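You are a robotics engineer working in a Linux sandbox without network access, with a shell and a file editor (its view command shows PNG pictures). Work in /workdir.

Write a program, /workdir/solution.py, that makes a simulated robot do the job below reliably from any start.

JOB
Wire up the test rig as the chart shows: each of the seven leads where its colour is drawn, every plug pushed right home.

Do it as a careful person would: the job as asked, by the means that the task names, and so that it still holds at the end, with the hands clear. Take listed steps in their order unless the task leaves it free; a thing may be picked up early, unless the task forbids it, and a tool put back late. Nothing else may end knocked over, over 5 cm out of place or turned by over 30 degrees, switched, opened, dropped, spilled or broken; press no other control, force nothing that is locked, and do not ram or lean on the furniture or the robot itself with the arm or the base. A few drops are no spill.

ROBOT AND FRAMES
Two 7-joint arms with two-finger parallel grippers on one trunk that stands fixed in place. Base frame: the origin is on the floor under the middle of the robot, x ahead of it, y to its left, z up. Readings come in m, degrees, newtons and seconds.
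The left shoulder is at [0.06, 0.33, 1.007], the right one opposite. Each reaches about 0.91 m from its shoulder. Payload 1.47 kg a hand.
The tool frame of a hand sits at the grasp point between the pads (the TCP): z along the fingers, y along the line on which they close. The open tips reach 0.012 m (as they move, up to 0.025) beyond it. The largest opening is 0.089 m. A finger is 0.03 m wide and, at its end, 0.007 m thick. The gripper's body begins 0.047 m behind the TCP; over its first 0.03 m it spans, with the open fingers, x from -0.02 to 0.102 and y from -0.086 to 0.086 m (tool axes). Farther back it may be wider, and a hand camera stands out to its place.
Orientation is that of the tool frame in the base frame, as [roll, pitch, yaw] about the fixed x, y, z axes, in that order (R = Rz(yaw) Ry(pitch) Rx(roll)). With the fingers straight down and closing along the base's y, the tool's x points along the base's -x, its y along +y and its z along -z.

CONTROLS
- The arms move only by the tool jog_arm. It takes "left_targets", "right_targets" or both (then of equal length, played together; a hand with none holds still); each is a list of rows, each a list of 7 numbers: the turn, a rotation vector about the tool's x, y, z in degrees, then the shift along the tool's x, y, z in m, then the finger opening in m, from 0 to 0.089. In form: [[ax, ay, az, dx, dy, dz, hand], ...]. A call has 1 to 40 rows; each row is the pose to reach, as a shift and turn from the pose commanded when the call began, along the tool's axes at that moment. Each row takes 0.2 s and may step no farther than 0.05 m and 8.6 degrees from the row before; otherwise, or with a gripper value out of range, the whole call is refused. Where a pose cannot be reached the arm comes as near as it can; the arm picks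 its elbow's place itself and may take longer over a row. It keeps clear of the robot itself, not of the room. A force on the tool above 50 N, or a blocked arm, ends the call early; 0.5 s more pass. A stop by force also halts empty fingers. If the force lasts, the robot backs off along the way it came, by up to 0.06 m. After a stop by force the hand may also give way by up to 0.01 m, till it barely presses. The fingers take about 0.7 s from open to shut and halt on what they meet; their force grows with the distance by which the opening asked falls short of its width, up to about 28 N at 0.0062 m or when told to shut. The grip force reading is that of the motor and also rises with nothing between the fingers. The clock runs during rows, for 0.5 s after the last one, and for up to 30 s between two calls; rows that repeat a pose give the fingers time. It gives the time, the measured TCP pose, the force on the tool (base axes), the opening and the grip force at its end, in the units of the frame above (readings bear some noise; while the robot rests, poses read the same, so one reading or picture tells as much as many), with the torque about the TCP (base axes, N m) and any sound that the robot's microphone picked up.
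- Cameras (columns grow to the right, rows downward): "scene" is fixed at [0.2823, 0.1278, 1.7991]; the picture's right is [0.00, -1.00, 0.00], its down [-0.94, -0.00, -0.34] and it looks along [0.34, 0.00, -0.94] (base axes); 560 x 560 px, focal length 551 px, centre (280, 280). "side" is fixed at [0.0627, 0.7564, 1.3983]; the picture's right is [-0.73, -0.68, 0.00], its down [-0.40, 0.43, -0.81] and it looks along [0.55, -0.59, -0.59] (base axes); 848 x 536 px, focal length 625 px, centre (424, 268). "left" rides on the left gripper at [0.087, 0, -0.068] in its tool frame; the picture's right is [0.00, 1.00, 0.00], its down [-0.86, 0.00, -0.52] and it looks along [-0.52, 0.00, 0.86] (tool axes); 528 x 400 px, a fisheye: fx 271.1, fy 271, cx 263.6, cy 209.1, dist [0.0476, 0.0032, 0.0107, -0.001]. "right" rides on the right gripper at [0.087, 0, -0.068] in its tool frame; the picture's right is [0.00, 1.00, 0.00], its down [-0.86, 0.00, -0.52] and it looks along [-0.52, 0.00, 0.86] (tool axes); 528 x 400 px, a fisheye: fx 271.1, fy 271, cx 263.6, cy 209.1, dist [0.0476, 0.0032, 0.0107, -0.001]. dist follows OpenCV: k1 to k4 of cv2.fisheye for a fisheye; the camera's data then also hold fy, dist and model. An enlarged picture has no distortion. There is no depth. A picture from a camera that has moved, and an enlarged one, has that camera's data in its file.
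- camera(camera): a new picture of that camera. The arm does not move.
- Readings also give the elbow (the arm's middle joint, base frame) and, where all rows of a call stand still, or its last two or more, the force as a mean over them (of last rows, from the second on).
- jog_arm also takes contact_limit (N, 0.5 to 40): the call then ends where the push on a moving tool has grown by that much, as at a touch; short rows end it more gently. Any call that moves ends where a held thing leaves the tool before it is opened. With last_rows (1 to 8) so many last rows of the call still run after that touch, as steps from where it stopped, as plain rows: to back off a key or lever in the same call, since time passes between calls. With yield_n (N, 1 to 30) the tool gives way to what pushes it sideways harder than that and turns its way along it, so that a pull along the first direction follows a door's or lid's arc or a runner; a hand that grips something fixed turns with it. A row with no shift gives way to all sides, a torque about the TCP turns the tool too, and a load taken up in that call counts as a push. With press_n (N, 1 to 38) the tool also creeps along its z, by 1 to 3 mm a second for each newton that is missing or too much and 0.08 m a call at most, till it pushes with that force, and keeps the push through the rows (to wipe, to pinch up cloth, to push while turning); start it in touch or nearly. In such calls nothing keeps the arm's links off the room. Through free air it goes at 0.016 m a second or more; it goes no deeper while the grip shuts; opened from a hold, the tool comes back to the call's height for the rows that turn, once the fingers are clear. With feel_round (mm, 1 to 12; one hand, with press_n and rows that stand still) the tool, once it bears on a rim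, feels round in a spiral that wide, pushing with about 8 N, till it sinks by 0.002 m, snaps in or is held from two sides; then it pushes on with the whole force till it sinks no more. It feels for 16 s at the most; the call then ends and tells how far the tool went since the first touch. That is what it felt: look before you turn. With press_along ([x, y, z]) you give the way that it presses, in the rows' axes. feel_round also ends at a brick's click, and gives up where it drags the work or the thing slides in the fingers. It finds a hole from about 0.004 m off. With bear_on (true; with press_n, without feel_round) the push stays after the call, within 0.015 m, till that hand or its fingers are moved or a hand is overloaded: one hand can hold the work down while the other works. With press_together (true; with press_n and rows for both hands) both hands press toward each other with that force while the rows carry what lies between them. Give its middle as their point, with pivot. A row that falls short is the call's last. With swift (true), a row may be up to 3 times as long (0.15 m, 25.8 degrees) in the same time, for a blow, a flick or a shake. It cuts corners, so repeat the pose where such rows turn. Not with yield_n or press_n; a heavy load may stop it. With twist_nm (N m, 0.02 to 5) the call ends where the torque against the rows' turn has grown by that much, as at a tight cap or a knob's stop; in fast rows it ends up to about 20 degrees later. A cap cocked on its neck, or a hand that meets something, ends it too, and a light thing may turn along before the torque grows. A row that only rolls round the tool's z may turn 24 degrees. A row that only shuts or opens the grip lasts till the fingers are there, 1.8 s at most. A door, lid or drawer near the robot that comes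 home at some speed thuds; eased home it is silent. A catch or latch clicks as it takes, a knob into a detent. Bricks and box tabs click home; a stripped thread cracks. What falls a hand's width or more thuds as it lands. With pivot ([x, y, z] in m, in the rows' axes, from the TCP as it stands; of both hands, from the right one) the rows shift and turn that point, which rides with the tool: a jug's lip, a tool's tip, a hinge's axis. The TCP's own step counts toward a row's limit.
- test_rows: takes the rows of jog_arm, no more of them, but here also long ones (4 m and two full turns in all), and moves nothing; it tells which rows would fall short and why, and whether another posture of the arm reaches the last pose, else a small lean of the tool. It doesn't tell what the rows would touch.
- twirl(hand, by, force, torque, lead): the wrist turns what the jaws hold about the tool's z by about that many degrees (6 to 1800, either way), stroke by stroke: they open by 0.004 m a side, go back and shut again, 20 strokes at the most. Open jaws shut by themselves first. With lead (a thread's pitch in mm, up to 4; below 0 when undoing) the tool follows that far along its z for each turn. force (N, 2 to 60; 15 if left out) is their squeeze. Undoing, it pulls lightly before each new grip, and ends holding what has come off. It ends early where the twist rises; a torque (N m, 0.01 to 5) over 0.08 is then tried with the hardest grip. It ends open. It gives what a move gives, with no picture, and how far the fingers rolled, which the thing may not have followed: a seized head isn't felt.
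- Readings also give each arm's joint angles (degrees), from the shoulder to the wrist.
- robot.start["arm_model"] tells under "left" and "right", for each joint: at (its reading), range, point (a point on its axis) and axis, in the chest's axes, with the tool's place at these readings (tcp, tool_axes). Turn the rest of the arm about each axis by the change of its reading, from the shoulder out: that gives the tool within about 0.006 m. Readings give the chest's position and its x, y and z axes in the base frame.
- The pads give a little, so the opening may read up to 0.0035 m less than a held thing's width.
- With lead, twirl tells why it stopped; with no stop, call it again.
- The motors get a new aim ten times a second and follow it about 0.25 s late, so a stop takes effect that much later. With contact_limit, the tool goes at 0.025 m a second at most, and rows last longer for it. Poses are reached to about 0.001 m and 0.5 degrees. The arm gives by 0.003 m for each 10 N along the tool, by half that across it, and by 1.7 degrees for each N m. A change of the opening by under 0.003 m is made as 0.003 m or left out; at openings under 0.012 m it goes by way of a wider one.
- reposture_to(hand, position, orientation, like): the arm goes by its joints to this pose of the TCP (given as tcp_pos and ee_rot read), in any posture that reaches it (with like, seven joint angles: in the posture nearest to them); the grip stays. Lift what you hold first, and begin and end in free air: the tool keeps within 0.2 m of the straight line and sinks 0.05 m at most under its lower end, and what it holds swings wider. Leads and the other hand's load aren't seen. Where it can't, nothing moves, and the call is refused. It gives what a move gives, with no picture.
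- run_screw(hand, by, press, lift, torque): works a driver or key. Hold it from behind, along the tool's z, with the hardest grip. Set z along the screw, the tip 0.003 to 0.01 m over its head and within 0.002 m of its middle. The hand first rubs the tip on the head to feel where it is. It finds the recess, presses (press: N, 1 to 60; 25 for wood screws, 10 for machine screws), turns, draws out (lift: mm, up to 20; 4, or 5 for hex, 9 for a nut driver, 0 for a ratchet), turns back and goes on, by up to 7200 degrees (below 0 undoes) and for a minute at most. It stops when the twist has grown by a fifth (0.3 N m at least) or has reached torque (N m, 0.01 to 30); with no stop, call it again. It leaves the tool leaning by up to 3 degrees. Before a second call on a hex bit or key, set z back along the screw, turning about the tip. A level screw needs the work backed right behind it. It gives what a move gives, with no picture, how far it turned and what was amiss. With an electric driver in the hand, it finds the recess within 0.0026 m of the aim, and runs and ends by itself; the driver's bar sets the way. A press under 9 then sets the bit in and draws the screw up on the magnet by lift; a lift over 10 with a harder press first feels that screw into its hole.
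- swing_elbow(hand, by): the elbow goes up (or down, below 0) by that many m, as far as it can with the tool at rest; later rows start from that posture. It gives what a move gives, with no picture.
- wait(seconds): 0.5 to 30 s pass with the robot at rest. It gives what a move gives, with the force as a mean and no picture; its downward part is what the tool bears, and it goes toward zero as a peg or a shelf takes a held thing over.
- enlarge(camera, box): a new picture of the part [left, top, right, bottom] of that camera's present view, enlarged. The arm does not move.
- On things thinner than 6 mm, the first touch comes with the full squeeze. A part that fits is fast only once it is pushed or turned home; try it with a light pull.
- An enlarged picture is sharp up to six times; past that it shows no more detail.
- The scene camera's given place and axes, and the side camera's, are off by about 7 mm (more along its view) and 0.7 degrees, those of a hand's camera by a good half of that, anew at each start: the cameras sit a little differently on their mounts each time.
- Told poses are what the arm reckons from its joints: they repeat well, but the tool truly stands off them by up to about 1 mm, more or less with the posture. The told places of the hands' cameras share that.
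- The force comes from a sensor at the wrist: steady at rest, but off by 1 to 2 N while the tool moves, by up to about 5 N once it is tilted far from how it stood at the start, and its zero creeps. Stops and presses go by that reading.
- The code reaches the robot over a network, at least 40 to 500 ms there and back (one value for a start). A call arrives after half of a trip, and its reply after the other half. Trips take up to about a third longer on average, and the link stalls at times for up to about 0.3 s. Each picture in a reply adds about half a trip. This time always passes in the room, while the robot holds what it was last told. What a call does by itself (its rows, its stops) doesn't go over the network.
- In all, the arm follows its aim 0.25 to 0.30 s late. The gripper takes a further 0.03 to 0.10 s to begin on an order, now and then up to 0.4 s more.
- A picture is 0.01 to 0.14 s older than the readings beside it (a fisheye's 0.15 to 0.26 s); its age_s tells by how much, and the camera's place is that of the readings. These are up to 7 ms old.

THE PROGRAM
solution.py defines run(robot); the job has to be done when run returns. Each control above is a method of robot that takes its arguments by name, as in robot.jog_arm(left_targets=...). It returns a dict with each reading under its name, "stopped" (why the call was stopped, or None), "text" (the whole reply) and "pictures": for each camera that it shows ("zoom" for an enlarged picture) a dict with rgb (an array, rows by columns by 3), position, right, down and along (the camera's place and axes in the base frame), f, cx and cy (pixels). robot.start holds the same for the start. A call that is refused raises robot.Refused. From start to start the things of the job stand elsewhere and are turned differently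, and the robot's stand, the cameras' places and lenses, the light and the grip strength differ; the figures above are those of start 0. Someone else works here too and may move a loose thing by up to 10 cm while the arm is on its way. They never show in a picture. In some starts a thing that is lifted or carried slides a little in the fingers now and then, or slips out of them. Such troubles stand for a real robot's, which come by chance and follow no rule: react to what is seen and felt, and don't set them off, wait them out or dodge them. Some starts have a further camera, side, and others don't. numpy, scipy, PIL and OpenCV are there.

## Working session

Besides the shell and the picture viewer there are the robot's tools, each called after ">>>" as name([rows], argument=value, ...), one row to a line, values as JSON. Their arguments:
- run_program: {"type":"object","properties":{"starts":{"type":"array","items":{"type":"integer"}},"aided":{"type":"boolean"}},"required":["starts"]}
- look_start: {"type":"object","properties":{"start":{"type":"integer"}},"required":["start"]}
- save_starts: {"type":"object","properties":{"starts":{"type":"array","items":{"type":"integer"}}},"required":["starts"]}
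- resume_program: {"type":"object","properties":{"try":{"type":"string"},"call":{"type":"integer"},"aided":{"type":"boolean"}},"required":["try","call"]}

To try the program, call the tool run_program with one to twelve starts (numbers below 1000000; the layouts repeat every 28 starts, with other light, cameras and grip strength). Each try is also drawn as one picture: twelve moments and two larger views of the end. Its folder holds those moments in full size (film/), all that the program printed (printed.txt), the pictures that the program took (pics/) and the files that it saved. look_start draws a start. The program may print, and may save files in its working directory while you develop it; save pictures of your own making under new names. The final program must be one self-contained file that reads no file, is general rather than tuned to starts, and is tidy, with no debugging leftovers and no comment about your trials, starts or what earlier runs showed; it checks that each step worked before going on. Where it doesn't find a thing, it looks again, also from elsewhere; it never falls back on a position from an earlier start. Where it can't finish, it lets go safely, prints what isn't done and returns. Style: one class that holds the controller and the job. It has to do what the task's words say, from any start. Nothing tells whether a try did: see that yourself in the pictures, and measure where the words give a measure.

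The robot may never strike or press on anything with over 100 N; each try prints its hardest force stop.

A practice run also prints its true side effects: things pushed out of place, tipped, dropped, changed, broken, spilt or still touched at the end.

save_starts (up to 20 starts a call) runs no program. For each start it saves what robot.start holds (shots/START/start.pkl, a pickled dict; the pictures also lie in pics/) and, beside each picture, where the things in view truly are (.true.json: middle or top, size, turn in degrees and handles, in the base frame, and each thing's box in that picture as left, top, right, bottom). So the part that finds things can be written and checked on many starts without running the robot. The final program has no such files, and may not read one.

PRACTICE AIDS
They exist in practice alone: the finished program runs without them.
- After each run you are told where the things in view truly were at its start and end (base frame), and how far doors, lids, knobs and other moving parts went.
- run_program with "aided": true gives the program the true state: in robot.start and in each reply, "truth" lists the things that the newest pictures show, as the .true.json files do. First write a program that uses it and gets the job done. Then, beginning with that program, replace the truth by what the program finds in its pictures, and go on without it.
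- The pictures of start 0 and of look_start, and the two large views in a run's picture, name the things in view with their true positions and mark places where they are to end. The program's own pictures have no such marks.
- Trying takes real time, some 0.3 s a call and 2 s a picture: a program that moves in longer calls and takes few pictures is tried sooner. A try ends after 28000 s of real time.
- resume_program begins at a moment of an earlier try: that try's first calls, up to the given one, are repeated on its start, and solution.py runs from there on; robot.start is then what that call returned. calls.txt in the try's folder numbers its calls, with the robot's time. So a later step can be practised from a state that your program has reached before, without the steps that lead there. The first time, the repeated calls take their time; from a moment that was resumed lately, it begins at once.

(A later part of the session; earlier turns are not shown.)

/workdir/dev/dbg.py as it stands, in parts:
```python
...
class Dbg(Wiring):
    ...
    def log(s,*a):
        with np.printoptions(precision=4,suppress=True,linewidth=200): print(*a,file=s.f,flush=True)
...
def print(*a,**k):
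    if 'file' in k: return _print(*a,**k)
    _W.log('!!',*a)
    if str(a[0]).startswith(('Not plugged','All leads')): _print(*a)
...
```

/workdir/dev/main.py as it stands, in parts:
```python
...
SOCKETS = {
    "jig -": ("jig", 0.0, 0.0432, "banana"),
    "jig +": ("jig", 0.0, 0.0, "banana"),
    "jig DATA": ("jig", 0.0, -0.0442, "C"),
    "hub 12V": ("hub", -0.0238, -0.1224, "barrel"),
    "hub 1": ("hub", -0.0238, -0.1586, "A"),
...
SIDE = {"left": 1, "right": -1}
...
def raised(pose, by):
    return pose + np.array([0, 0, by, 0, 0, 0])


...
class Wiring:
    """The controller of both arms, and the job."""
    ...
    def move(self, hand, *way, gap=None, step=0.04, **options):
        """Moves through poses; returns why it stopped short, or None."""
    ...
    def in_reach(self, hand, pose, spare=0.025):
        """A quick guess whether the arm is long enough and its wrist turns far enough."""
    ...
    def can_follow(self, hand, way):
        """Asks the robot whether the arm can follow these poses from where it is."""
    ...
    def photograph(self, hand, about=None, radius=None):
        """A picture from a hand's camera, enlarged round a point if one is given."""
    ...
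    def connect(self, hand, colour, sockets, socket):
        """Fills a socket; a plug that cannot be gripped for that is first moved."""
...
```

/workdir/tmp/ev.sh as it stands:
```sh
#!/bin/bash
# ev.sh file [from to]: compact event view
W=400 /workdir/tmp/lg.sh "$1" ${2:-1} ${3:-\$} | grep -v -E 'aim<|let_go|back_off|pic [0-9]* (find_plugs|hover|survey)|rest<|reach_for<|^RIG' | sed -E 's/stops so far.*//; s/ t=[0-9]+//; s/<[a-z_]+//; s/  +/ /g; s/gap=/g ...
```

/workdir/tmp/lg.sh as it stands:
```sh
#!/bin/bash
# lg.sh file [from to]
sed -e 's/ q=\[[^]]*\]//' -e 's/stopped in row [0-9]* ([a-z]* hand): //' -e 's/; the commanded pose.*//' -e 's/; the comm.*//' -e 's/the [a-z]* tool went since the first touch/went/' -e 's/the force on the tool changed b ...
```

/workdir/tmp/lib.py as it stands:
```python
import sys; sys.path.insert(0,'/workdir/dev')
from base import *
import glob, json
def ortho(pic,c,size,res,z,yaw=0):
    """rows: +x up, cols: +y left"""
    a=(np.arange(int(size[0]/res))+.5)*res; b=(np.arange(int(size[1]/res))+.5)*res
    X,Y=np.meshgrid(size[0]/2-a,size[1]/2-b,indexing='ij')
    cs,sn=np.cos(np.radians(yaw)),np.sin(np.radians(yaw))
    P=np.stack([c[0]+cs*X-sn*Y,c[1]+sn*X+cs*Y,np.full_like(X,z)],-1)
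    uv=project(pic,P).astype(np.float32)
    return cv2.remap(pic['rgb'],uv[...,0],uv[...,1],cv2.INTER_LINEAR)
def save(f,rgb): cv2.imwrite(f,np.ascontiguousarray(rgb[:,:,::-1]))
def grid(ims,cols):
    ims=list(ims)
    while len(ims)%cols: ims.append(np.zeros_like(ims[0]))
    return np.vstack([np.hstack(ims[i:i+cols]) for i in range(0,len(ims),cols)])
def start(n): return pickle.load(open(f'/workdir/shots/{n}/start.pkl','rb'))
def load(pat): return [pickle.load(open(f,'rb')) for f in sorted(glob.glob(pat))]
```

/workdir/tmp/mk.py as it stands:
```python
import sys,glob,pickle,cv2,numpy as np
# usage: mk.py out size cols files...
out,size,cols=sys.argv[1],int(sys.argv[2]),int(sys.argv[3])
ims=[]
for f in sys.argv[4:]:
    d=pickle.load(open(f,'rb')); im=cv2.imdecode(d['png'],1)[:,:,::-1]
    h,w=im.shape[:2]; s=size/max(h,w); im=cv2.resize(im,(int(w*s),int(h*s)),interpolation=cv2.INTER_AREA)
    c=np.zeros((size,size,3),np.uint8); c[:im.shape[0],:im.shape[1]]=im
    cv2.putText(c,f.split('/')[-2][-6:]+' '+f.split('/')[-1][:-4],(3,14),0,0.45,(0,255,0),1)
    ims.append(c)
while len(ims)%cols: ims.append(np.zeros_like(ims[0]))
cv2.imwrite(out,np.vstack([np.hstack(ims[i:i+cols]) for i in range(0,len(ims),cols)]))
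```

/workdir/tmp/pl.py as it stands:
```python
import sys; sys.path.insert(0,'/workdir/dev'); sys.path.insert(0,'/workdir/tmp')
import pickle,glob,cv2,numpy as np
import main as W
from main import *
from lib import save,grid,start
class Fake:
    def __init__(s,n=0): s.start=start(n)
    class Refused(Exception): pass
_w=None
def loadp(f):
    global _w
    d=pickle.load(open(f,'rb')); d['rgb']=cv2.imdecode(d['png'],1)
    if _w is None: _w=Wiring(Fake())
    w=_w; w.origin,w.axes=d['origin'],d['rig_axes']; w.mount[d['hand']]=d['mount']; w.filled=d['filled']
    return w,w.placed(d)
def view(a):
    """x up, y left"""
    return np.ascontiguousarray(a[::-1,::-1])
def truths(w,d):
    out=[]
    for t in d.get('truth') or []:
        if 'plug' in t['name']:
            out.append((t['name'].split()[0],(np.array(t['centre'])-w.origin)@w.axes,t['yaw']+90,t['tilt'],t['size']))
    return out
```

View /workdir/tmp/a.png

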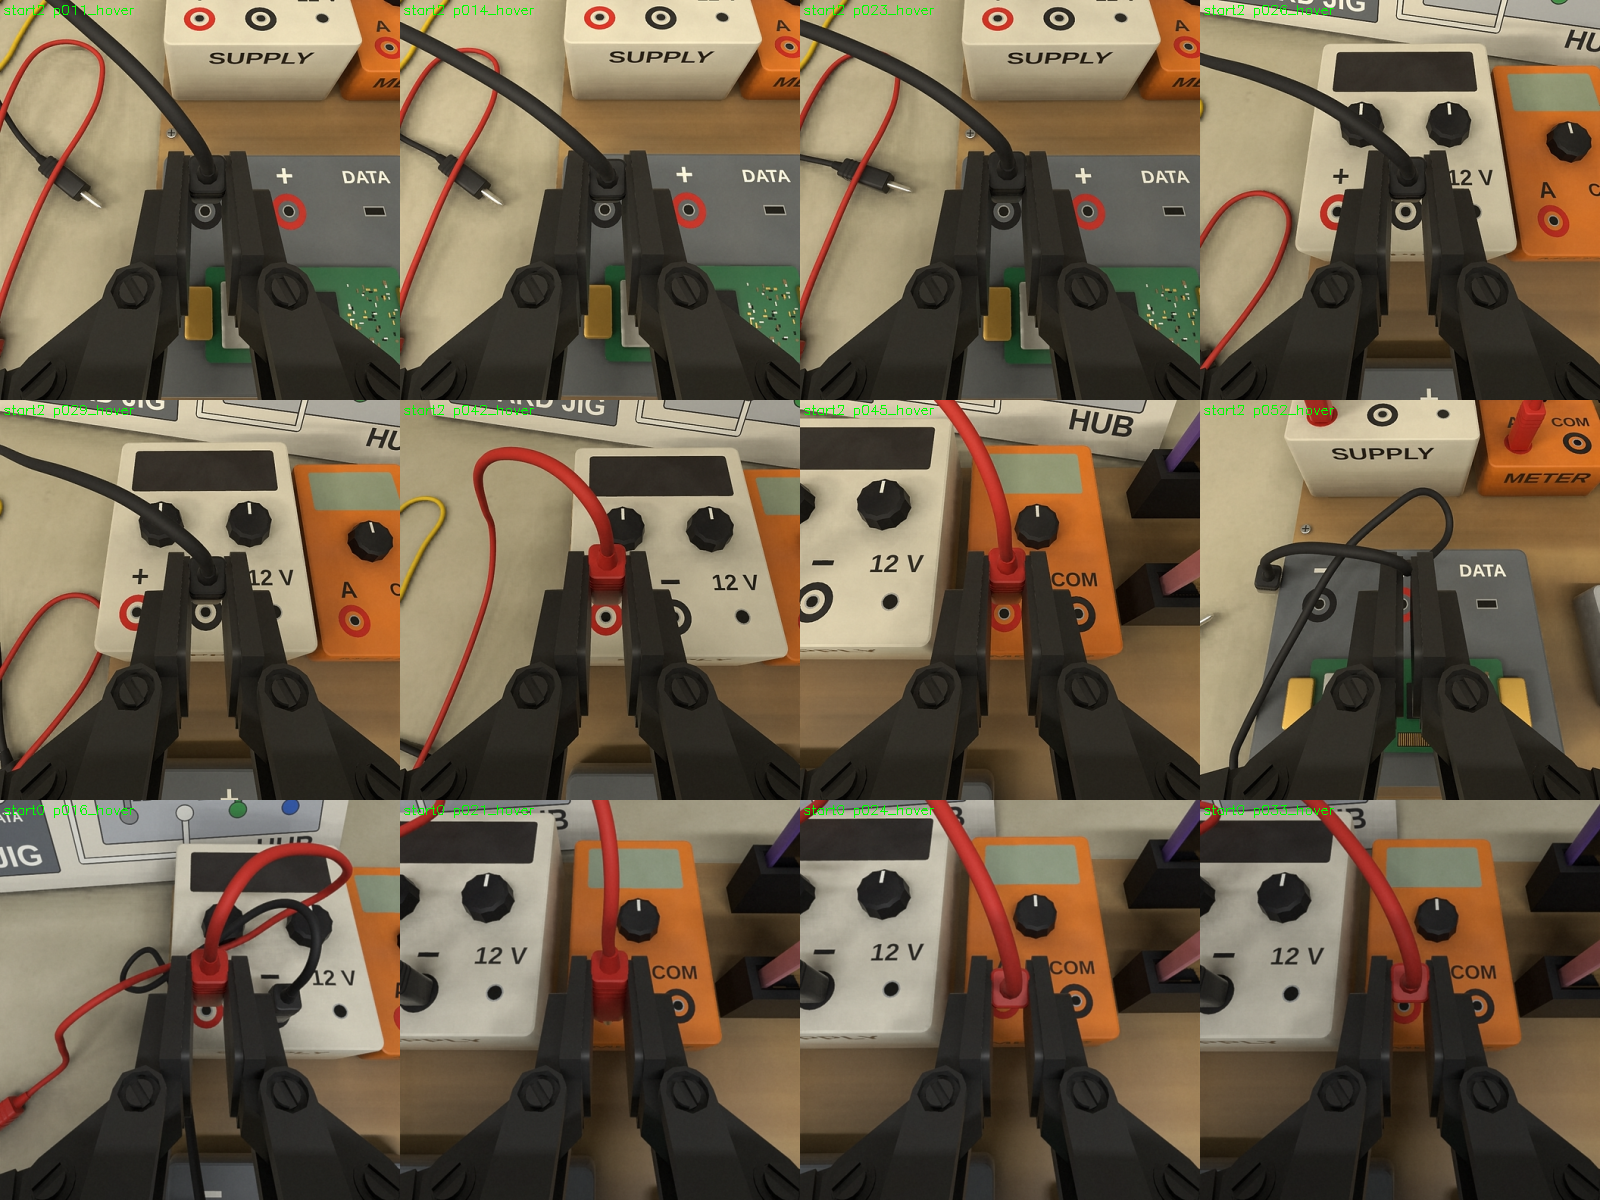

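```bash
cd /workdir; cat > tmp/lt.py <<'E'
from pl import *
# lying truth near 'about' for look_closely pics
for f in sys.argv[1:]:
    w,p=loadp(f); d=pickle.load(open(f,'rb'))
    out=[]
    for t in d['truth'] or []:
        if 'plug' in t['name'] and t['name'].startswith(d['job'][0]):
            c=(np.array(t['centre'])-w.origin)@w.axes
            if np.linalg.norm((c-d['about'])[:2])<0.03: out.append(f"{np.round(c*1e3).astype(int)} t{t['tilt']} y{t['yaw']:.0f}")
    print(f.split('/')[-2][-1],f.split('/')[-1][1:4],d['job'][1],*out,end=' | ')
print()
E
python tmp/lt.py runs/021_start2/*look_closely.pkl; python tmp/lt.py $(ls runs/021_start0/*look_closely.pkl); W=150 tmp/ev.sh runs/021_start1/log.txt 340 366 | grep -v -E 'pic'; W=150 tmp/ev.sh runs/021_start1/log.txt 443 472 | grep -v -E 'pic'; W=150 tmp/ev.sh runs/021_start0/log.txt 300 323 | grep -v -E 'pic'
```

```text
2 008 jig - [ 26 100   6] t90 y-74 | 2 010 jig - [-53 229   7] t82 y-78 | 2 013 jig - [-53 230   7] t80 y-92 | 2 016 jig - [-53 230   7] t79 y-92 | 2 018 jig - [-64 260   8] t77 y-103 | 2 020 jig - [-80 264   7] t84 y-112 | 2 022 jig - [-83 267   7] t84 y-114 | 2 025 supply - [-83 267   7] t80 y-114 | 2 028 supply - [-80 266   7] t82 y-121 | 2 031 supply - [-79 265   8] t77 y-123 | 2 033 supply - [-81 231   9] t85 y-118 | 2 035 supply - [-51 215   8] t90 y-120 | 2 037 supply - [-55 203   8] t90 y-112 | 2 039 supply - [-55 199   8] t90 y-111 | 2 041 supply + [-72 187   6] t90 y-107 | 2 044 meter A [-61 195   6] t88 y157 | 2 047 jig + [  3 268   6] t90 y-104 | 2 049 jig + [  3 268   6] t90 y-104 | 2 051 jig + [-67 243   6] t90 y-91 | 2 054 jig + [-14 133   8] t94 y-148 | 2 056 jig + [  1 111   6] t90 y-152 | 2 058 jig + [ 28 110   6] t90 y-151 | 2 060 jig + [-14 149   6] t90 y-177 | 2 063 meter COM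 [-78 129   7] t79 y-22 | 2 066 meter COM [-80 130   9] t72 y-16 | 2 068 meter COM [-59 165   7] t90 y26 | 2 070 meter COM [-59 202   7] t90 y16 | 
0 009 jig - [-37  95   5] t90 y-89 | 0 012 supply - [-38 139   5] t90 y-111 | 0 015 supply + [ 33 169   5] t90 y-72 | 0 018 meter A [ 39 181   5] t90 y87 | 0 020 meter A [-32 242  12] t102 y-64 | 0 023 meter A [-32 242   8] t75 y99 | 0 026 meter A [-23 236  12] t58 y129 | 0 028 meter A [-30 255   7] t74 y132 | 0 030 meter A [-37 263   7] t74 y131 | 0 032 meter A [-18 242   7] t74 y129 | 0 035 jig + [-102  211    5] t90 y-78 | 0 038 meter COM [-94 208   5] t90 y67 | 0 041 supply 12V [-41 321   5] t90 y-51 | 0 043 supply 12V [-17 153   5] t87 y-43 | 0 046 hub 12V [ 27 223   9] t81 y-136 | 0 048 hub 12V [ -3 216   9] t83 y-135 | 0 050 hub 12V [ -3 216   9] t83 y-135 | 0 052 hub 12V [ -3 217   9] t83 y-136 | 0 054 hub 12V [-24 210   8] t86 y-128 | 0 056 hub 12V [-25 205   5] t90 y-117 | 0 058 hub 12V [-34 211   5] t90 y-116 | 0 061 jig DATA [  25 -293    3] t90 y-106 [  15 -321    3] t90 y-111 | 0 065 hub 1 [  28 -272    8] t72 y11 | 0 066 hub 1 | 0 068 hub 1 [  30 -275    7] t71 y13 | 0 070 hub 1 [  37 -277    5] t79 y15 | 
== green hub 2 call 298 real 825
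 detect (-50,-465,0 330 A 1.02) (-68,-493,0 330 C 1.01)
 detect (-51,-467,0 328 A 1.20) (-70,-495,0 328 C 1.19) 
>> take A [ -51. -467. 0.] 328
 307 touch_down r [-38.8 -474.3 0.8 | -32 -30.5 0] F=[-0.4,0.3,-0.2] g26.8 TOUCH
 308 fingers r [-38.8 -474.3 1.0 | -32 -30.5 0] F=[-0.1,0.8,0.0] g16.8
 309 take r [-21.2 -193.4 100.7 | 0 60.1 -0] F=[-0.4,-0.9,0.0] g16.8
 311 push_in r [-20.3 -193.8 84.1 | -0 60.1 -0] F=[-0.6,-0.5,0.2] g16.8
 312 press r [-25.2 -193.0 64.0 | -0 61.1 0] F=[3.2,-2.0,3.5] g17.2 went: [-0.0047,0.0003,-0.0042]
 313 press r [-27.0 -193.3 63.1 | -0 60.8 0] F=[3.4,-1.6,3.1] g17.2 went: [-0.0018,-0.0002,-0.0006]
 314 press r [-27.2 -193.3 62.2 | -0 61.6 1] F=[-0.3,-2.1,25.9] g17.2
 315 push_in r [-31.5 -195.8 68.6 | 0 59.5 0] F=[-0.6,-0.7,0.1] g16.8
 316 push_in r [-20.3 -193.1 85.0 | 0 60.3 -0] F=[-0.5,-0.2,0.1] g16.8
 317 press r [-23.7 -198.7 61.9 | -2 61.1 -1] F=[5.8,-13.2,9.0] g16.8 went: [-0.0035,-0.0052,-0.0025]
 318 fingers r [-23.8 -198.7 62.1 | -2 61.1 -1] F=[-0.3,-0.8,0.8] g20.4
 319 push_in r [-31.9 -187.4 61.8 | -0 60.4 -0] F=[0.2,-1.7,2.5] g20.0
 320 fingers r [-33.0 -186.2 61.0 | -0 60.1 -0] F=[0.0,-1.8,2.2] g0.0
 321 press r [-49.0 -188.6 36.1 | -0 63.5 1] F=[-1.3,-1.1,2.0] g0.0 went: [-0.0157,-0.0026,-0.0268] SANK
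!! green to hub 2: the plug did not go in
== green purple phone call 399 real 1245
 detect (-51,-458,0 40 C 1.05) (-22,-186,36 260 C 0.94) 
 detect (-48,-460,0 44 C 1.19) (3,-408,0 228 Ce 0.70) 
>> take C [ -48. -460. 0.] 44
 408 touch_down r [-41.0 -452.7 0.4 | 44 -29.9 0] F=[1.1,0.1,0.4] g22.4 TOUCH
 409 fingers r [-41.0 -452.8 0.5 | 44 -30.0 0] F=[0.8,-0.2,0.3] g15.2
!! green to purple phone: the plug does not sit right in the fingers
 detect (-50,-459,0 40 C 1.02) (-22,-186,36 260 C 0.92) 
 detect (-48,-462,0 44 C 1.20) (4,-409,0 228 Ce 0.69) 
>> take C [ -48. -462. 0.] 44
 422 touch_down r [-41.1 -454.9 0.5 | 44 -30.2 -0] F=[0.9,-0.2,0.9] g23.2 TOUCH
 423 fingers r [-41.1 -454.9 0.5 | 44 -30.2 -0] F=[0.7,-0.2,0.4] g15.2
!! green to purple phone: the plug does not sit right in the fingers
 detect (1,215,0 320 bar 1.00) (54,164,0 132 bar 0.53) 
>> take barrel [ 1. 215. 0.] 320
 281 touch_down l [10.7 206.6 0.9 | -40 -30.3 0] F=[-0.2,-0.5,-0.2] g22.4 TOUCH
 282 fingers l [10.7 206.6 0.9 | -40 -30.3 0] F=[-0.3,-0.9,-1.0] g17.2
!! grey to hub 12V: the plug does not sit right in the fingers
 detect (1,215,0 320 bar 0.99) (217,322,0 270 bar 0.69) 
 detect (1,216,0 320 bar 1.00) (54,166,0 132 bar 0.53) 
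>> take barrel [ 1. 216. 0.] 320
 295 touch_down l [12.0 205.8 0.7 | -40 -29.6 0] F=[-0.3,-0.9,-0.3] g22.4 TOUCH
 296 fingers l [12.0 205.8 0.8 | -40 -29.6 0] F=[-0.5,-0.9,-0.4] g16.8
!! grey to hub 12V: the plug does not sit right in the fingers
```

```bash
cd /workdir; ls runs/021_start1/ | grep -E 'p0(5[5-9]|6|7)' | tr '\n' ' '; grep -n -E 'pic' runs/021_start1/log.txt | sed -n '/^34[0-9]/,/^47/p' | tr -s ' ' | tr '\n' ' '; python tmp/mk.py tmp/a.png 400 4 runs/021_start0/p048*.pkl runs/021_start0/p026*.pkl runs/021_start0/p020*.pkl runs/021_start0/p065*.pkl runs/021_start2/p010*.pkl runs/021_start2/p063*.pkl $(ls runs/021_start1/p0*look_closely.pkl | tail -9 | sed -n '1p;3p') $(ls runs/021_start3/p0*look_closely.pkl | tail -11 | sed -n '1p;2p;3p;5p')
```

```text
p055_find_plugs.pkl p056_look_closely.pkl p057_hover.pkl p058_find_plugs.pkl p059_look_closely.pkl p060_find_plugs.pkl p061_look_closely.pkl p062_find_plugs.pkl p063_look_closely.pkl p064_find_plugs.pkl p065_look_closely.pkl p066_find_plugs.pkl p067_look_closely.pkl p068_find_plugs.pkl p069_look_closely.pkl p070_look_closely.pkl p071_find_plugs.pkl p072_look_closely.pkl p073_find_plugs.pkl p074_look_closely.pkl p075_find_plugs.pkl p076_look_closely.pkl p077_find_plugs.pkl p078_look_closely.pkl p079_find_plugs.pkl 342: pic 55 find_plugs 345: pic 56 look_closely 352: pic 57 hover 368: pic 58 find_plugs 371: pic 59 look_closely 379: pic 60 find_plugs 382: pic 61 look_closely 390: pic 62 find_plugs 393: pic 63 look_closely 404: pic 64 find_plugs 407: pic 65 look_closely 418: pic 66 find_plugs 421: pic 67 look_closely 430: pic 68 find_plugs 433: pic 69 look_closely 436: pic 70 look_closely 445: pic 71 find_plugs 448: pic 72 look_closely 460: pic 73 find_plugs 463: pic 74 look_closely 475: pic 75 find_plugs 
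```

View /workdir/tmp/a.png

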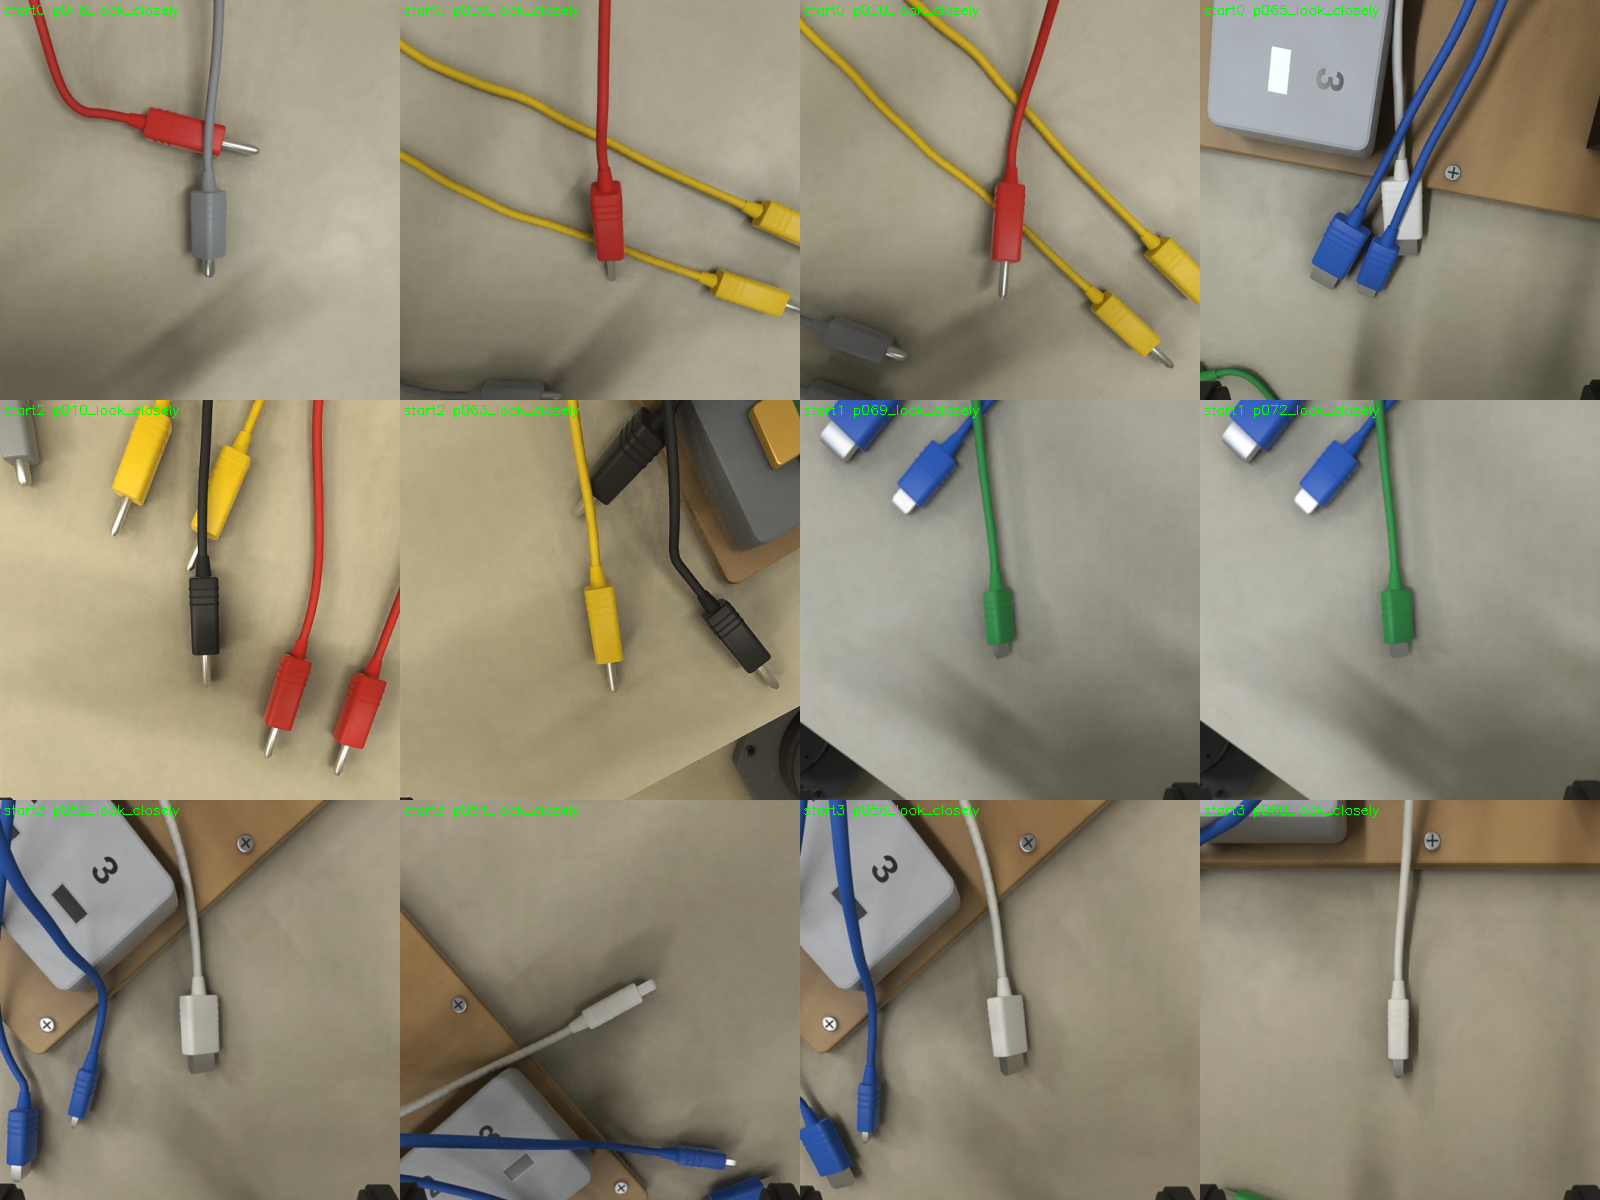

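```bash
cd /workdir; grep -l pop runs/021*/log.txt; grep -h -o 'heard: [a-z, ]*' runs/021*/log.txt | sort | uniq -c; W=170 tmp/ev.sh runs/021_start3/log.txt 291 303 | grep -v pic; grep -n -E '50 N|force' runs/021_start3/log.txt | grep -v 'as much as' | cut -c1-100; W=150 tmp/ev.sh runs/021_start3/log.txt 86 107 | grep -v pic;  W=150 tmp/ev.sh runs/021_start3/log.txt 396 409 | grep -v pic; W=150 tmp/ev.sh runs/021_start5/log.txt 96 110 | grep -v pic
```

```text
      4 heard: snap
     43 heard: snap stopped in row 
>> take C [ -44. -345. 0.] 28
 269 touch_down r [-30.7 -337.3 0.2 | 28 -29.8 0] F=[0.3,0.5,-0.5] g22.5 TOUCH
 270 fingers r [-30.7 -337.4 0.3 | 28 -29.8 0] F=[0.4,0.3,-0.7] g13.2
 271 take r [2.7 -43.7 100.5 | 0 59.9 -0] F=[-2.3,-1.3,-1.3] g12.8
 held [ -3.9 -0.1 -16.3] 1
 273 push_in r [3.5 -44.1 83.8 | 0 60.0 0] F=[-2.3,-1.4,-1.3] g12.8
 274 press r [3.7 -44.6 63.4 | 0 61.5 0] F=[-1.7,-1.7,-0.5] g13.2 went: [-0.0002,-0.0008,-0.0051] heard: snap SANK
== white hub 1 call 276 real 849
312:  286 t=608 nudge<_m r [-2.5 -288.0 8.4 | 40 0.1 0] F=[-0.7, -0.4, -0.8] gap=0.0 q=[34, 9, -17, 
419:  390 t=842 nudge<_m r [-60.0 -434.9 12.5 | -26 0.3 -0] F=[-0.6, -1.1, -0.6] gap=0.0 q=[25, -5, 
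>> take banana [-46. 186. 0.] 320
 86 touch_down l [-37.2 178.5 0.4 | -40 -30.0 -0] F=[0.4,0.0,0.7] g21.6 TOUCH
 87 fingers l [-37.3 178.5 0.5 | -40 -30.0 -0] F=[0.1,0.2,0.5] g12.0
 88 take l [106.5 10.5 144.1 | 0 59.8 0] F=[1.8,0.7,-0.3] g12.0
 held [ -5.8 -0.2 -17.9] 1
 90 push_in l [105.9 11.2 128.4 | 0 60.2 -0] F=[1.8,0.9,-0.4] g12.0
 91 press l [106.4 10.8 100.2 | 0 61.4 -0] F=[2.6,1.2,2.1] g12.0 went: [-0.0004,-0.0001,-0.0084] SANK
 92 press l [106.1 10.6 100.0 | 1 61.5 0] F=[-0.5,3.9,6.2] g12.0 went: [0.0001,-0.0008,0.0]
 93 press l [105.7 11.1 99.7 | 0 62.6 -1] F=[0.9,2.9,28.2] g12.0
 94 push_in l [105.0 11.6 100.7 | -1 59.1 -1] F=[16.8,-10.6,-24.7] g12.0
 95 push_in l [103.6 12.8 139.7 | 1 61.4 0] F=[1.9,0.8,-0.7] g12.0
 96 press l [102.0 10.1 106.5 | 1 62.9 0] F=[2.6,1.3,1.3] g12.0 went: [-0.0014,-0.0022,-0.0097] SANK
 97 press l [101.8 10.4 106.5 | 2 63.9 0] F=[9.4,-1.4,4.0] g12.0 went: [0.0,-0.0002,-0.0004]
 98 press l [102.9 9.8 104.8 | 1 63.7 0] F=[3.1,2.0,25.8] g12.0
 99 push_in l [100.7 11.2 107.8 | 1 61.0 0] F=[12.4,-4.9,-11.0] g12.4
 100 take l [-39.9 178.6 18.9 | -40 -29.8 1] F=[0.0,0.1,0.0] g12.4
 101 take l [-36.5 178.1 15.0 | -40 -30.2 -0] F=[0.0,0.4,0.0] g12.4
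 102 touch_down l [-36.8 177.7 6.9 | -40 -30.2 -0] F=[0.0,0.3,0.0] g12.0 TOUCH
!! black to supply -: the plug did not go in
>> take A [ -42. -420. 0.] 336
 370 touch_down r [-27.6 -425.9 0.0 | -24 -30.2 0] F=[-0.4,0.8,-0.6] g26.5 TOUCH
 371 fingers r [-28.0 -426.9 0.6 | -24 -30.2 0] F=[-0.1,0.9,0.0] g17.2
 372 take r [-20.9 -193.7 100.9 | 0 60.2 0] F=[-2.5,-1.8,-0.9] g16.8
 374 push_in r [-19.0 -192.2 84.6 | 0 60.0 -0] F=[-2.7,-1.7,-1.3] g16.8
 375 press r [-21.5 -193.8 63.5 | -1 59.7 -1] F=[-1.1,-1.8,-1.0] g17.2 went: [-0.0025,0.0,-0.0049] SANK
 376 press r [-22.0 -193.9 63.6 | -2 60.9 -1] F=[4.9,-2.8,7.1] g17.2 went: [-0.0004,0.0006,-0.0004]
 377 press r [-21.0 -194.1 62.3 | -2 59.1 -1] F=[-0.7,-2.4,27.9] g17.2 heard: snap
== green purple phone call 380 real 1306
>> take banana [-45. 258. 0.] 316
 91 touch_down l [-36.2 250.4 0.6 | -44 -29.9 0] F=[-0.6,-0.2,0.5] g21.6 TOUCH
 92 fingers l [-36.3 250.4 0.6 | -44 -29.9 0] F=[-0.1,0.0,-0.1] g12.0
 93 take l [105.5 10.2 144.5 | -0 59.8 -0] F=[-0.1,0.3,-0.3] g12.0
 held [ -7.1 0. -20.2] 1
 95 push_in l [105.8 11.5 127.0 | 0 60.2 0] F=[0.0,0.0,-0.5] g12.0
 96 press l [104.8 12.5 104.1 | 0 61.7 -0] F=[0.3,0.1,0.6] g12.0 went: [-0.0007,0.0003,-0.0071] SANK
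 97 press l [104.9 12.2 104.2 | -0 62.9 -1] F=[10.7,2.8,3.2] g12.0 went: [0.0002,-0.0002,-0.0004]
 98 press l [106.4 13.2 100.4 | -0 61.4 -2] F=[1.1,2.3,26.5] g12.0 heard: snap
== red supply + call 101 real 280
```

```bash
cd /workdir; ls runs/021_start3 | grep -v pkl; cat dev/mkexp.py; python - <<'E'
import pickle
d=pickle.load(open('runs/021_start2/p011_hover.pkl','rb'))
for t in d['truth'][:16]:
    if 'black' in t['name']: print(t)
E
W=200 tmp/lg.sh runs/021_start2/log.txt 300 309
```

```text
calls.txt
film
film.png
log.txt
pics
printed.txt
solution.py
"""mkexp.py state.pkl exp.py : builds solution.py that resumes with the given state and runs exp(w)"""
import sys,pickle,base64,zlib,numpy as np
st=pickle.load(open(sys.argv[1],'rb'))
for h in st['lens']:
    st['lens'][h]=dict(st['lens'][h],rgb=np.zeros_like(st['lens'][h]['rgb']))
blob=base64.b64encode(zlib.compress(pickle.dumps(st))).decode()
src=open('/workdir/dev/main.py').read()+open('/workdir/dev/dbg.py').read()+open(sys.argv[2]).read()
src+=f'''
BLOB="{blob}"
def run(robot):
    import base64,zlib
    st=_pickle.loads(zlib.decompress(base64.b64decode(BLOB)))
    robot.start=dict(robot.start,pictures=st['lens'],arm_model={{h:dict(point=st['joints'][h]) for h in SIDE}})
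    global _W
    _W=w=Dbg(robot); w.__dict__.update(st)
    try: exp(w)
    except Exception: w.log(_tb.format_exc()); print(_tb.format_exc()[-600:])
    w.log('END real',round(_time.time()-w.t0))
'''
open('/workdir/solution.py','w').write(src)
{'name': 'black lead', 'centre': [0.682, 0.322, 0.86], 'corners': [[0.61, 0.226, 0.885], [0.612, 0.225, 0.871], [0.723, 0.358, 0.9], [0.709, 0.372, 0.804]], 'top_z': 0.909}
{'name': 'black plug', 'centre': [0.639, 0.307, 0.756], 'size': [0.012, 0.012, 0.048], 'yaw': -35.0, 'tilt': 90, 'foot_top_z': [0.75, 0.763]}
{'name': 'black plug', 'centre': [0.616, 0.225, 0.84], 'size': [0.012, 0.012, 0.048], 'yaw': -90.0, 'tilt': 7, 'foot_top_z': [0.816, 0.865]}
  held [ -6.7  -1.2 -21.9] 1
  286 t=637 push_in<push_in l [105.8 -75.1 101.4 | -0 60.1 0] F=[-0.3, -0.9, -1.8] gap=12.0
  287 t=642 press<push_in l [104.2 -74.6 78.6 | 0 61.8 -0] F=[-0.1, -0.9, -0.6] gap=12.0 went: [-0.0008, 0.0003, -0.0092] SANK
  288 t=659 press<push_in l [104.0 -74.4 79.0 | 1 62.9 -0] F=[4.1, -1.6, 5.0] gap=12.0 went: [-0.0001, -0.0005, -0.0001]
  289 t=662 press<push_in l [104.8 -74.1 74.2 | 0 63.8 -0] F=[-1.2, 1.0, 26.1] gap=12.0 heard: snap
  290 t=664 fingers<back_off l [104.3 -77.3 71.8 | 0 62.8 -0] F=[0.4, -2.3, 23.1] gap=19.9
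  291 t=665 back_off<take l [60.0 -72.6 72.3 | 0 58.9 0] F=[-0.2, -0.8, -1.7] gap=18.9 the held thing left the tool
!! red to meter A: the left hand did not arrive (the held thing left the tool
  292 t=667 fingers<let_go l [60.1 -72.4 72.2 | 0 58.9 0] F=[-0.1, -0.8, -1.5] gap=26.9
  293 t=668 let_go<connect l [59.9 -72.9 122.7 | 0 58.9 0] F=[0.2, -1.1, -1.3] gap=26.9
```

```bash
cd /workdir; cat > tmp/hist.py <<'E'
from pl import *
# hist.py rundir colour socket
run,col,sock=sys.argv[1:4]
last=None
for f in sorted(glob.glob(run+'/p*.pkl')):
    d=pickle.load(open(f,'rb'))
    face,sx,sy,kind=SOCKETS[sock]
    for t in d['truth'] or []:
        if t['name']==col+' plug':
            c=(np.array(t['centre'])-d['origin'])@d['rig_axes']
            if np.hypot(c[0]-sx,c[1]-sy)<0.008:
                k=(tuple(t['centre']),t['tilt'],t['yaw'],tuple(t['foot_top_z']))
                if k!=last: print(f[-22:-4],k)
                last=k
E
python tmp/hist.py runs/021_start3 white "jig DATA"; python tmp/hist.py runs/021_start5 white "jig DATA"; python tmp/hist.py runs/021_start5 black "supply -"; python tmp/hist.py runs/021_start1 black "supply -";  python tmp/hist.py runs/021_start0 black "supply -"; grep -n -i -E 'stop' runs/021_start3/calls.txt | grep -v -E 'as much|sank' | head; sed -n 312p runs/021_start3/log.txt; sed -n 419p runs/021_start3/log.txt
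```

```text
_start3/p048_hover ((0.465, 0.039, 0.834), 1, -90.0, (0.819, 0.849))
t3/p049_find_plugs ((0.466, 0.038, 0.797), 3, -90.0, (0.782, 0.812))
t3/p051_find_plugs ((0.466, 0.038, 0.797), 3, -91.0, (0.782, 0.812))
t3/p053_find_plugs ((0.467, 0.037, 0.797), 4, -92.0, (0.782, 0.812))
t3/p059_find_plugs ((0.467, 0.037, 0.797), 5, -92.0, (0.781, 0.812))
t3/p063_find_plugs ((0.467, 0.037, 0.797), 5, -93.0, (0.781, 0.812))
t3/p073_find_plugs ((0.467, 0.037, 0.797), 7, -93.0, (0.781, 0.812))
_start5/p047_hover ((0.565, 0.037, 0.83), 7, -90.0, (0.815, 0.845))
t5/p048_find_plugs ((0.566, 0.038, 0.795), 4, -90.0, (0.78, 0.81))
t5/p050_find_plugs ((0.566, 0.038, 0.795), 3, -90.0, (0.78, 0.81))
t5/p053_find_plugs ((0.566, 0.038, 0.795), 3, -91.0, (0.78, 0.81))
_start5/p019_hover ((0.666, 0.092, 0.874), 1, -1.0, (0.85, 0.898))
t5/p020_find_plugs ((0.667, 0.094, 0.831), 1, 2.0, (0.807, 0.855))
_start1/p020_hover ((0.616, 0.244, 0.874), 1, -90.0, (0.85, 0.898))
t1/p021_find_plugs ((0.617, 0.243, 0.829), 0, -90.0, (0.805, 0.853))
_start0/p013_hover ((0.669, 0.194, 0.874), 1, -179.0, (0.85, 0.898))
t0/p014_find_plugs ((0.667, 0.193, 0.829), 0, -179.0, (0.805, 0.853))
  286 t=608 nudge<_m r [-2.5 -288.0 8.4 | 40 0.1 0] F=[-0.7, -0.4, -0.8] gap=0.0 q=[34, 9, -17, 142, 5, 30, -27] stopped in row 9 (right hand): the force on the tool passed its limit at 50 N (the readings are from after the stop); the commanded pose is now the measured one
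  390 t=842 nudge<_m r [-60.0 -434.9 12.5 | -26 0.3 -0] F=[-0.6, -1.1, -0.6] gap=0.0 q=[25, -5, -29, 157, -6, 27, 28] stopped in row 14 (right hand): the force on the tool passed its limit at 50 N (the readings are from after the stop); the commanded pose is now the measured one
```

```bash
cd /workdir; cat > tmp/r1.py <<'E'
from pl import *
w=Wiring(Fake())
J=w.joints['right']; print(np.round(J,3)); print(np.linalg.norm(J[3]-J[0]),np.linalg.norm(J[4]-J[3]),np.linalg.norm((J[6]-J[4])[:2]))
def spare(hand,pose):
    for s in np.arange(0.2,-0.1,-0.005):
        if w.in_reach(hand,pose,s): return round(s*1000)
for ox in (0.466,0.516,0.566,0.616):
  for oy in (0.032,0.132,0.232):
    w.origin=np.array([ox,oy,0.75]); out=[]
    for s in ('hub 1','pink phone','purple phone'):
        for yaw,lean in ((0,60),(0,45),(90,60),(90,80)):
            out.append(spare('right',np.array([*w.sockets[s]+[0,0,0.04],yaw,lean,0])))
        out.append('|')
    print(ox,oy,*out)
E
python tmp/r1.py; ls shots | wc -l; python - <<'E'
import json,glob,collections
c=collections.Counter()
for n in range(28):
    fs=glob.glob(f'/workdir/shots/{n}/pics/*scene*.true.json')
    if not fs: continue
    t=json.load(open(fs[0])); t=t if isinstance(t,list) else t.get('things',t)
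    for x in t:
        if 'hub' in x['name'].lower() or 'board' in x['name'].lower(): print(n,x['name'],x.get('centre'),end='; '); break
E
```

```text
[[ 0.06  -0.33   0.   ]
 [ 0.06  -0.33   0.   ]
 [-0.002 -0.414  0.274]
 [ 0.038 -0.384  0.292]
 [ 0.311 -0.174  0.355]
 [ 0.311 -0.174  0.355]
 [ 0.371 -0.126  0.258]]
0.2976748729738538 0.35113588537772666 0.07618169071371417
0.466 0.032 200 200 200 200 | 200 200 195 195 | 200 200 120 120 |
0.466 0.132 200 200 200 200 | 200 200 200 200 | 200 200 130 130 |
0.466 0.232 200 200 200 200 | 200 200 185 190 | 200 180 120 125 |
0.516 0.032 200 200 200 200 | 200 200 145 145 | 200 200 70 70 |
0.516 0.132 200 200 200 200 | 200 200 150 155 | 200 195 80 80 |
0.516 0.232 200 200 200 200 | 200 185 135 145 | 170 140 70 75 |
0.566 0.032 200 200 200 200 | 200 200 100 95 | 200 185 25 20 |
0.566 0.132 200 200 200 200 | 200 200 100 105 | 180 150 30 30 |
0.566 0.232 200 200 200 195 | 175 145 90 95 | 130 100 20 25 |
0.616 0.032 200 200 185 165 | 200 200 50 45 | 170 140 None None |
0.616 0.132 200 200 185 170 | 190 160 50 55 | 135 105 None None |
0.616 0.232 200 195 160 150 | 135 110 40 45 | 90 60 None None |
28/workdir/dev/main.py:316: RuntimeWarning: invalid value encountered in arccos
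  swing = np.degrees(np.arccos((fore ** 2 + span ** 2 - upper ** 2) / (2 * fore * span)))
```

```bash
cd /workdir; ls runs/021_start5/state* | tr '\n' ' '; cat > dev/x1.py <<'E'
def exp(w):
    hand='right'; other='left'; s=SIDE[other]
    orig=w.push_in
    def push_in(h,socket,mouth):
        w.move(h,raised(mouth,0.045))
        p=w.pose(h)
        for toe,yaw in (((0.03,0.2,0.24),-90),((-0.12,0.12,0.2),-70),((-0.16,0.02,0.2),-55)):
            pose=np.array([*toe,yaw,65,0.])
            w.log(w.in_reach(other,pose), w.can_follow(other,[raised(pose,0.05),pose]))
            w.move(other,raised(pose,0.05),pose)
            w.photograph(other,p[:3]+[-0.006,0,-0.025],0.06,tag='watch')
        w.photograph(other,tag='watchfull')
        raise KeyError('done')
    w.push_in=push_in
    w.connect('right','white',("jig DATA", "hub 1"),'hub 1')
E
python dev/mkexp.py runs/021_start5/state_0260.pkl dev/x1.py
```

```text
runs/021_start5/state_0027.pkl runs/021_start5/state_0043.pkl runs/021_start5/state_0101.pkl runs/021_start5/state_0117.pkl runs/021_start5/state_0133.pkl runs/021_start5/state_0149.pkl runs/021_start5/state_0165.pkl runs/021_start5/state_0181.pkl runs/021_start5/state_0213.pkl runs/021_start5/state_0260.pkl runs/021_start5/state_0290.pkl runs/021_start5/state_0306.pkl runs/021_start5/state_0322.pkl runs/021_start5/state_0338.pkl 
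```

>>> resume_program(try="021_start5", call=260, aided=true)

```text
start 5: the program ran to its end; ended at 617 s after 36 calls; force stops 0; side effects: tr white lead a is still touched; picture: runs/022_start5/film.png
truly, at the start (base frame, m): black lead middle [0.708, 0.189, 0.753]; black plug middle [0.58, 0.203, 0.756], turned -89.0 degrees; black plug middle [0.58, 0.169, 0.756], turned -89.0 degrees; red lead middle [0.625, 0.293, 0.753]; red plug middle [0.497, 0.3, 0.756], turned -84.0 degrees; red plug middle [0.501, 0.266, 0.756], turned -84.0 degrees; yellow lead middle [0.707, 0.308, 0.753]; yellow plug middle [0.581, 0.338, 0.756], turned -95.0 degrees; yellow plug middle [0.578, 0.304, 0.756], turned -95.0 degrees; grey lead middle [0.71, 0.433, 0.753]; grey plug middle [0.584, 0.429, 0.756], turned -80.0 degrees; grey plug middle [0.59, 0.395, 0.756], turned -80.0 degrees; white lead middle [0.713, -0.193, 0.756]; white plug middle [0.587, -0.196, 0.754], turned -60.0 degrees; white plug middle [0.603, -0.226, 0.754], turned -60.0 degrees; blue lead middle [0.664, -0.255, 0.752]
truly, at the end (base frame, m): black lead middle [0.663, 0.09, 0.842]; black plug middle [0.567, 0.125, 0.795], turned -90.0 degrees; black plug middle [0.667, 0.094, 0.831], turned 2.0 degrees; red lead middle [0.733, 0.074, 0.862]; red plug middle [0.667, 0.007, 0.803], turned 179.0 degrees; red plug middle [0.667, 0.128, 0.829], turned -89.0 degrees; yellow lead middle [0.669, 0.053, 0.857]; yellow plug middle [0.667, -0.031, 0.803], turned -180.0 degrees; yellow plug middle [0.567, 0.082, 0.795], turned -89.0 degrees; grey lead middle [0.592, 0.063, 0.872]; grey plug middle [0.543, -0.04, 0.794], turned -180.0 degrees; grey plug middle [0.667,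 0.058, 0.83], turned -89.0 degrees; white lead middle [0.533, -0.045, 0.837]; white plug middle [0.544, -0.078, 0.847], turned -90.0 degrees; white plug middle [0.567, 0.038, 0.795], turned -91.0 degrees; blue lead middle [0.664, -0.255, 0.752]
```

```bash
cd /workdir; tail -14 runs/022_start5/log.txt | cut -c1-150; python tmp/mk.py tmp/a.png 600 2 runs/022_start5/*watch*.pkl; python -c "
import pickle,glob,cv2
d=pickle.load(open(sorted(glob.glob('runs/022_start5/*watch.pkl'))[0],'rb')); print(cv2.imdecode(d['png'],1).shape,d['f'])"
```

```text
                                  ~~~~~~~~~^^^^^^^^^^^^^^^^^^^^^^^^^^^^^^^^^^^^^^^
  File "solution.py", line 1017, in take
    def take(s,*a): return s._m('take',*a)
                           ~~~~^^^^^^^^^^^
  File "solution.py", line 1014, in _m
    r=getattr(super(),name)(hand,plug,*a)
  File "solution.py", line 911, in take
    if not stopped and self.push_in(hand, socket, mouth):
                       ~~~~~~~~~~~~^^^^^^^^^^^^^^^^^^^^^
  File "solution.py", line 1053, in push_in
    raise KeyError('done')
KeyError: 'done'

END real 104
(528, 528, 3) 1735.3
```

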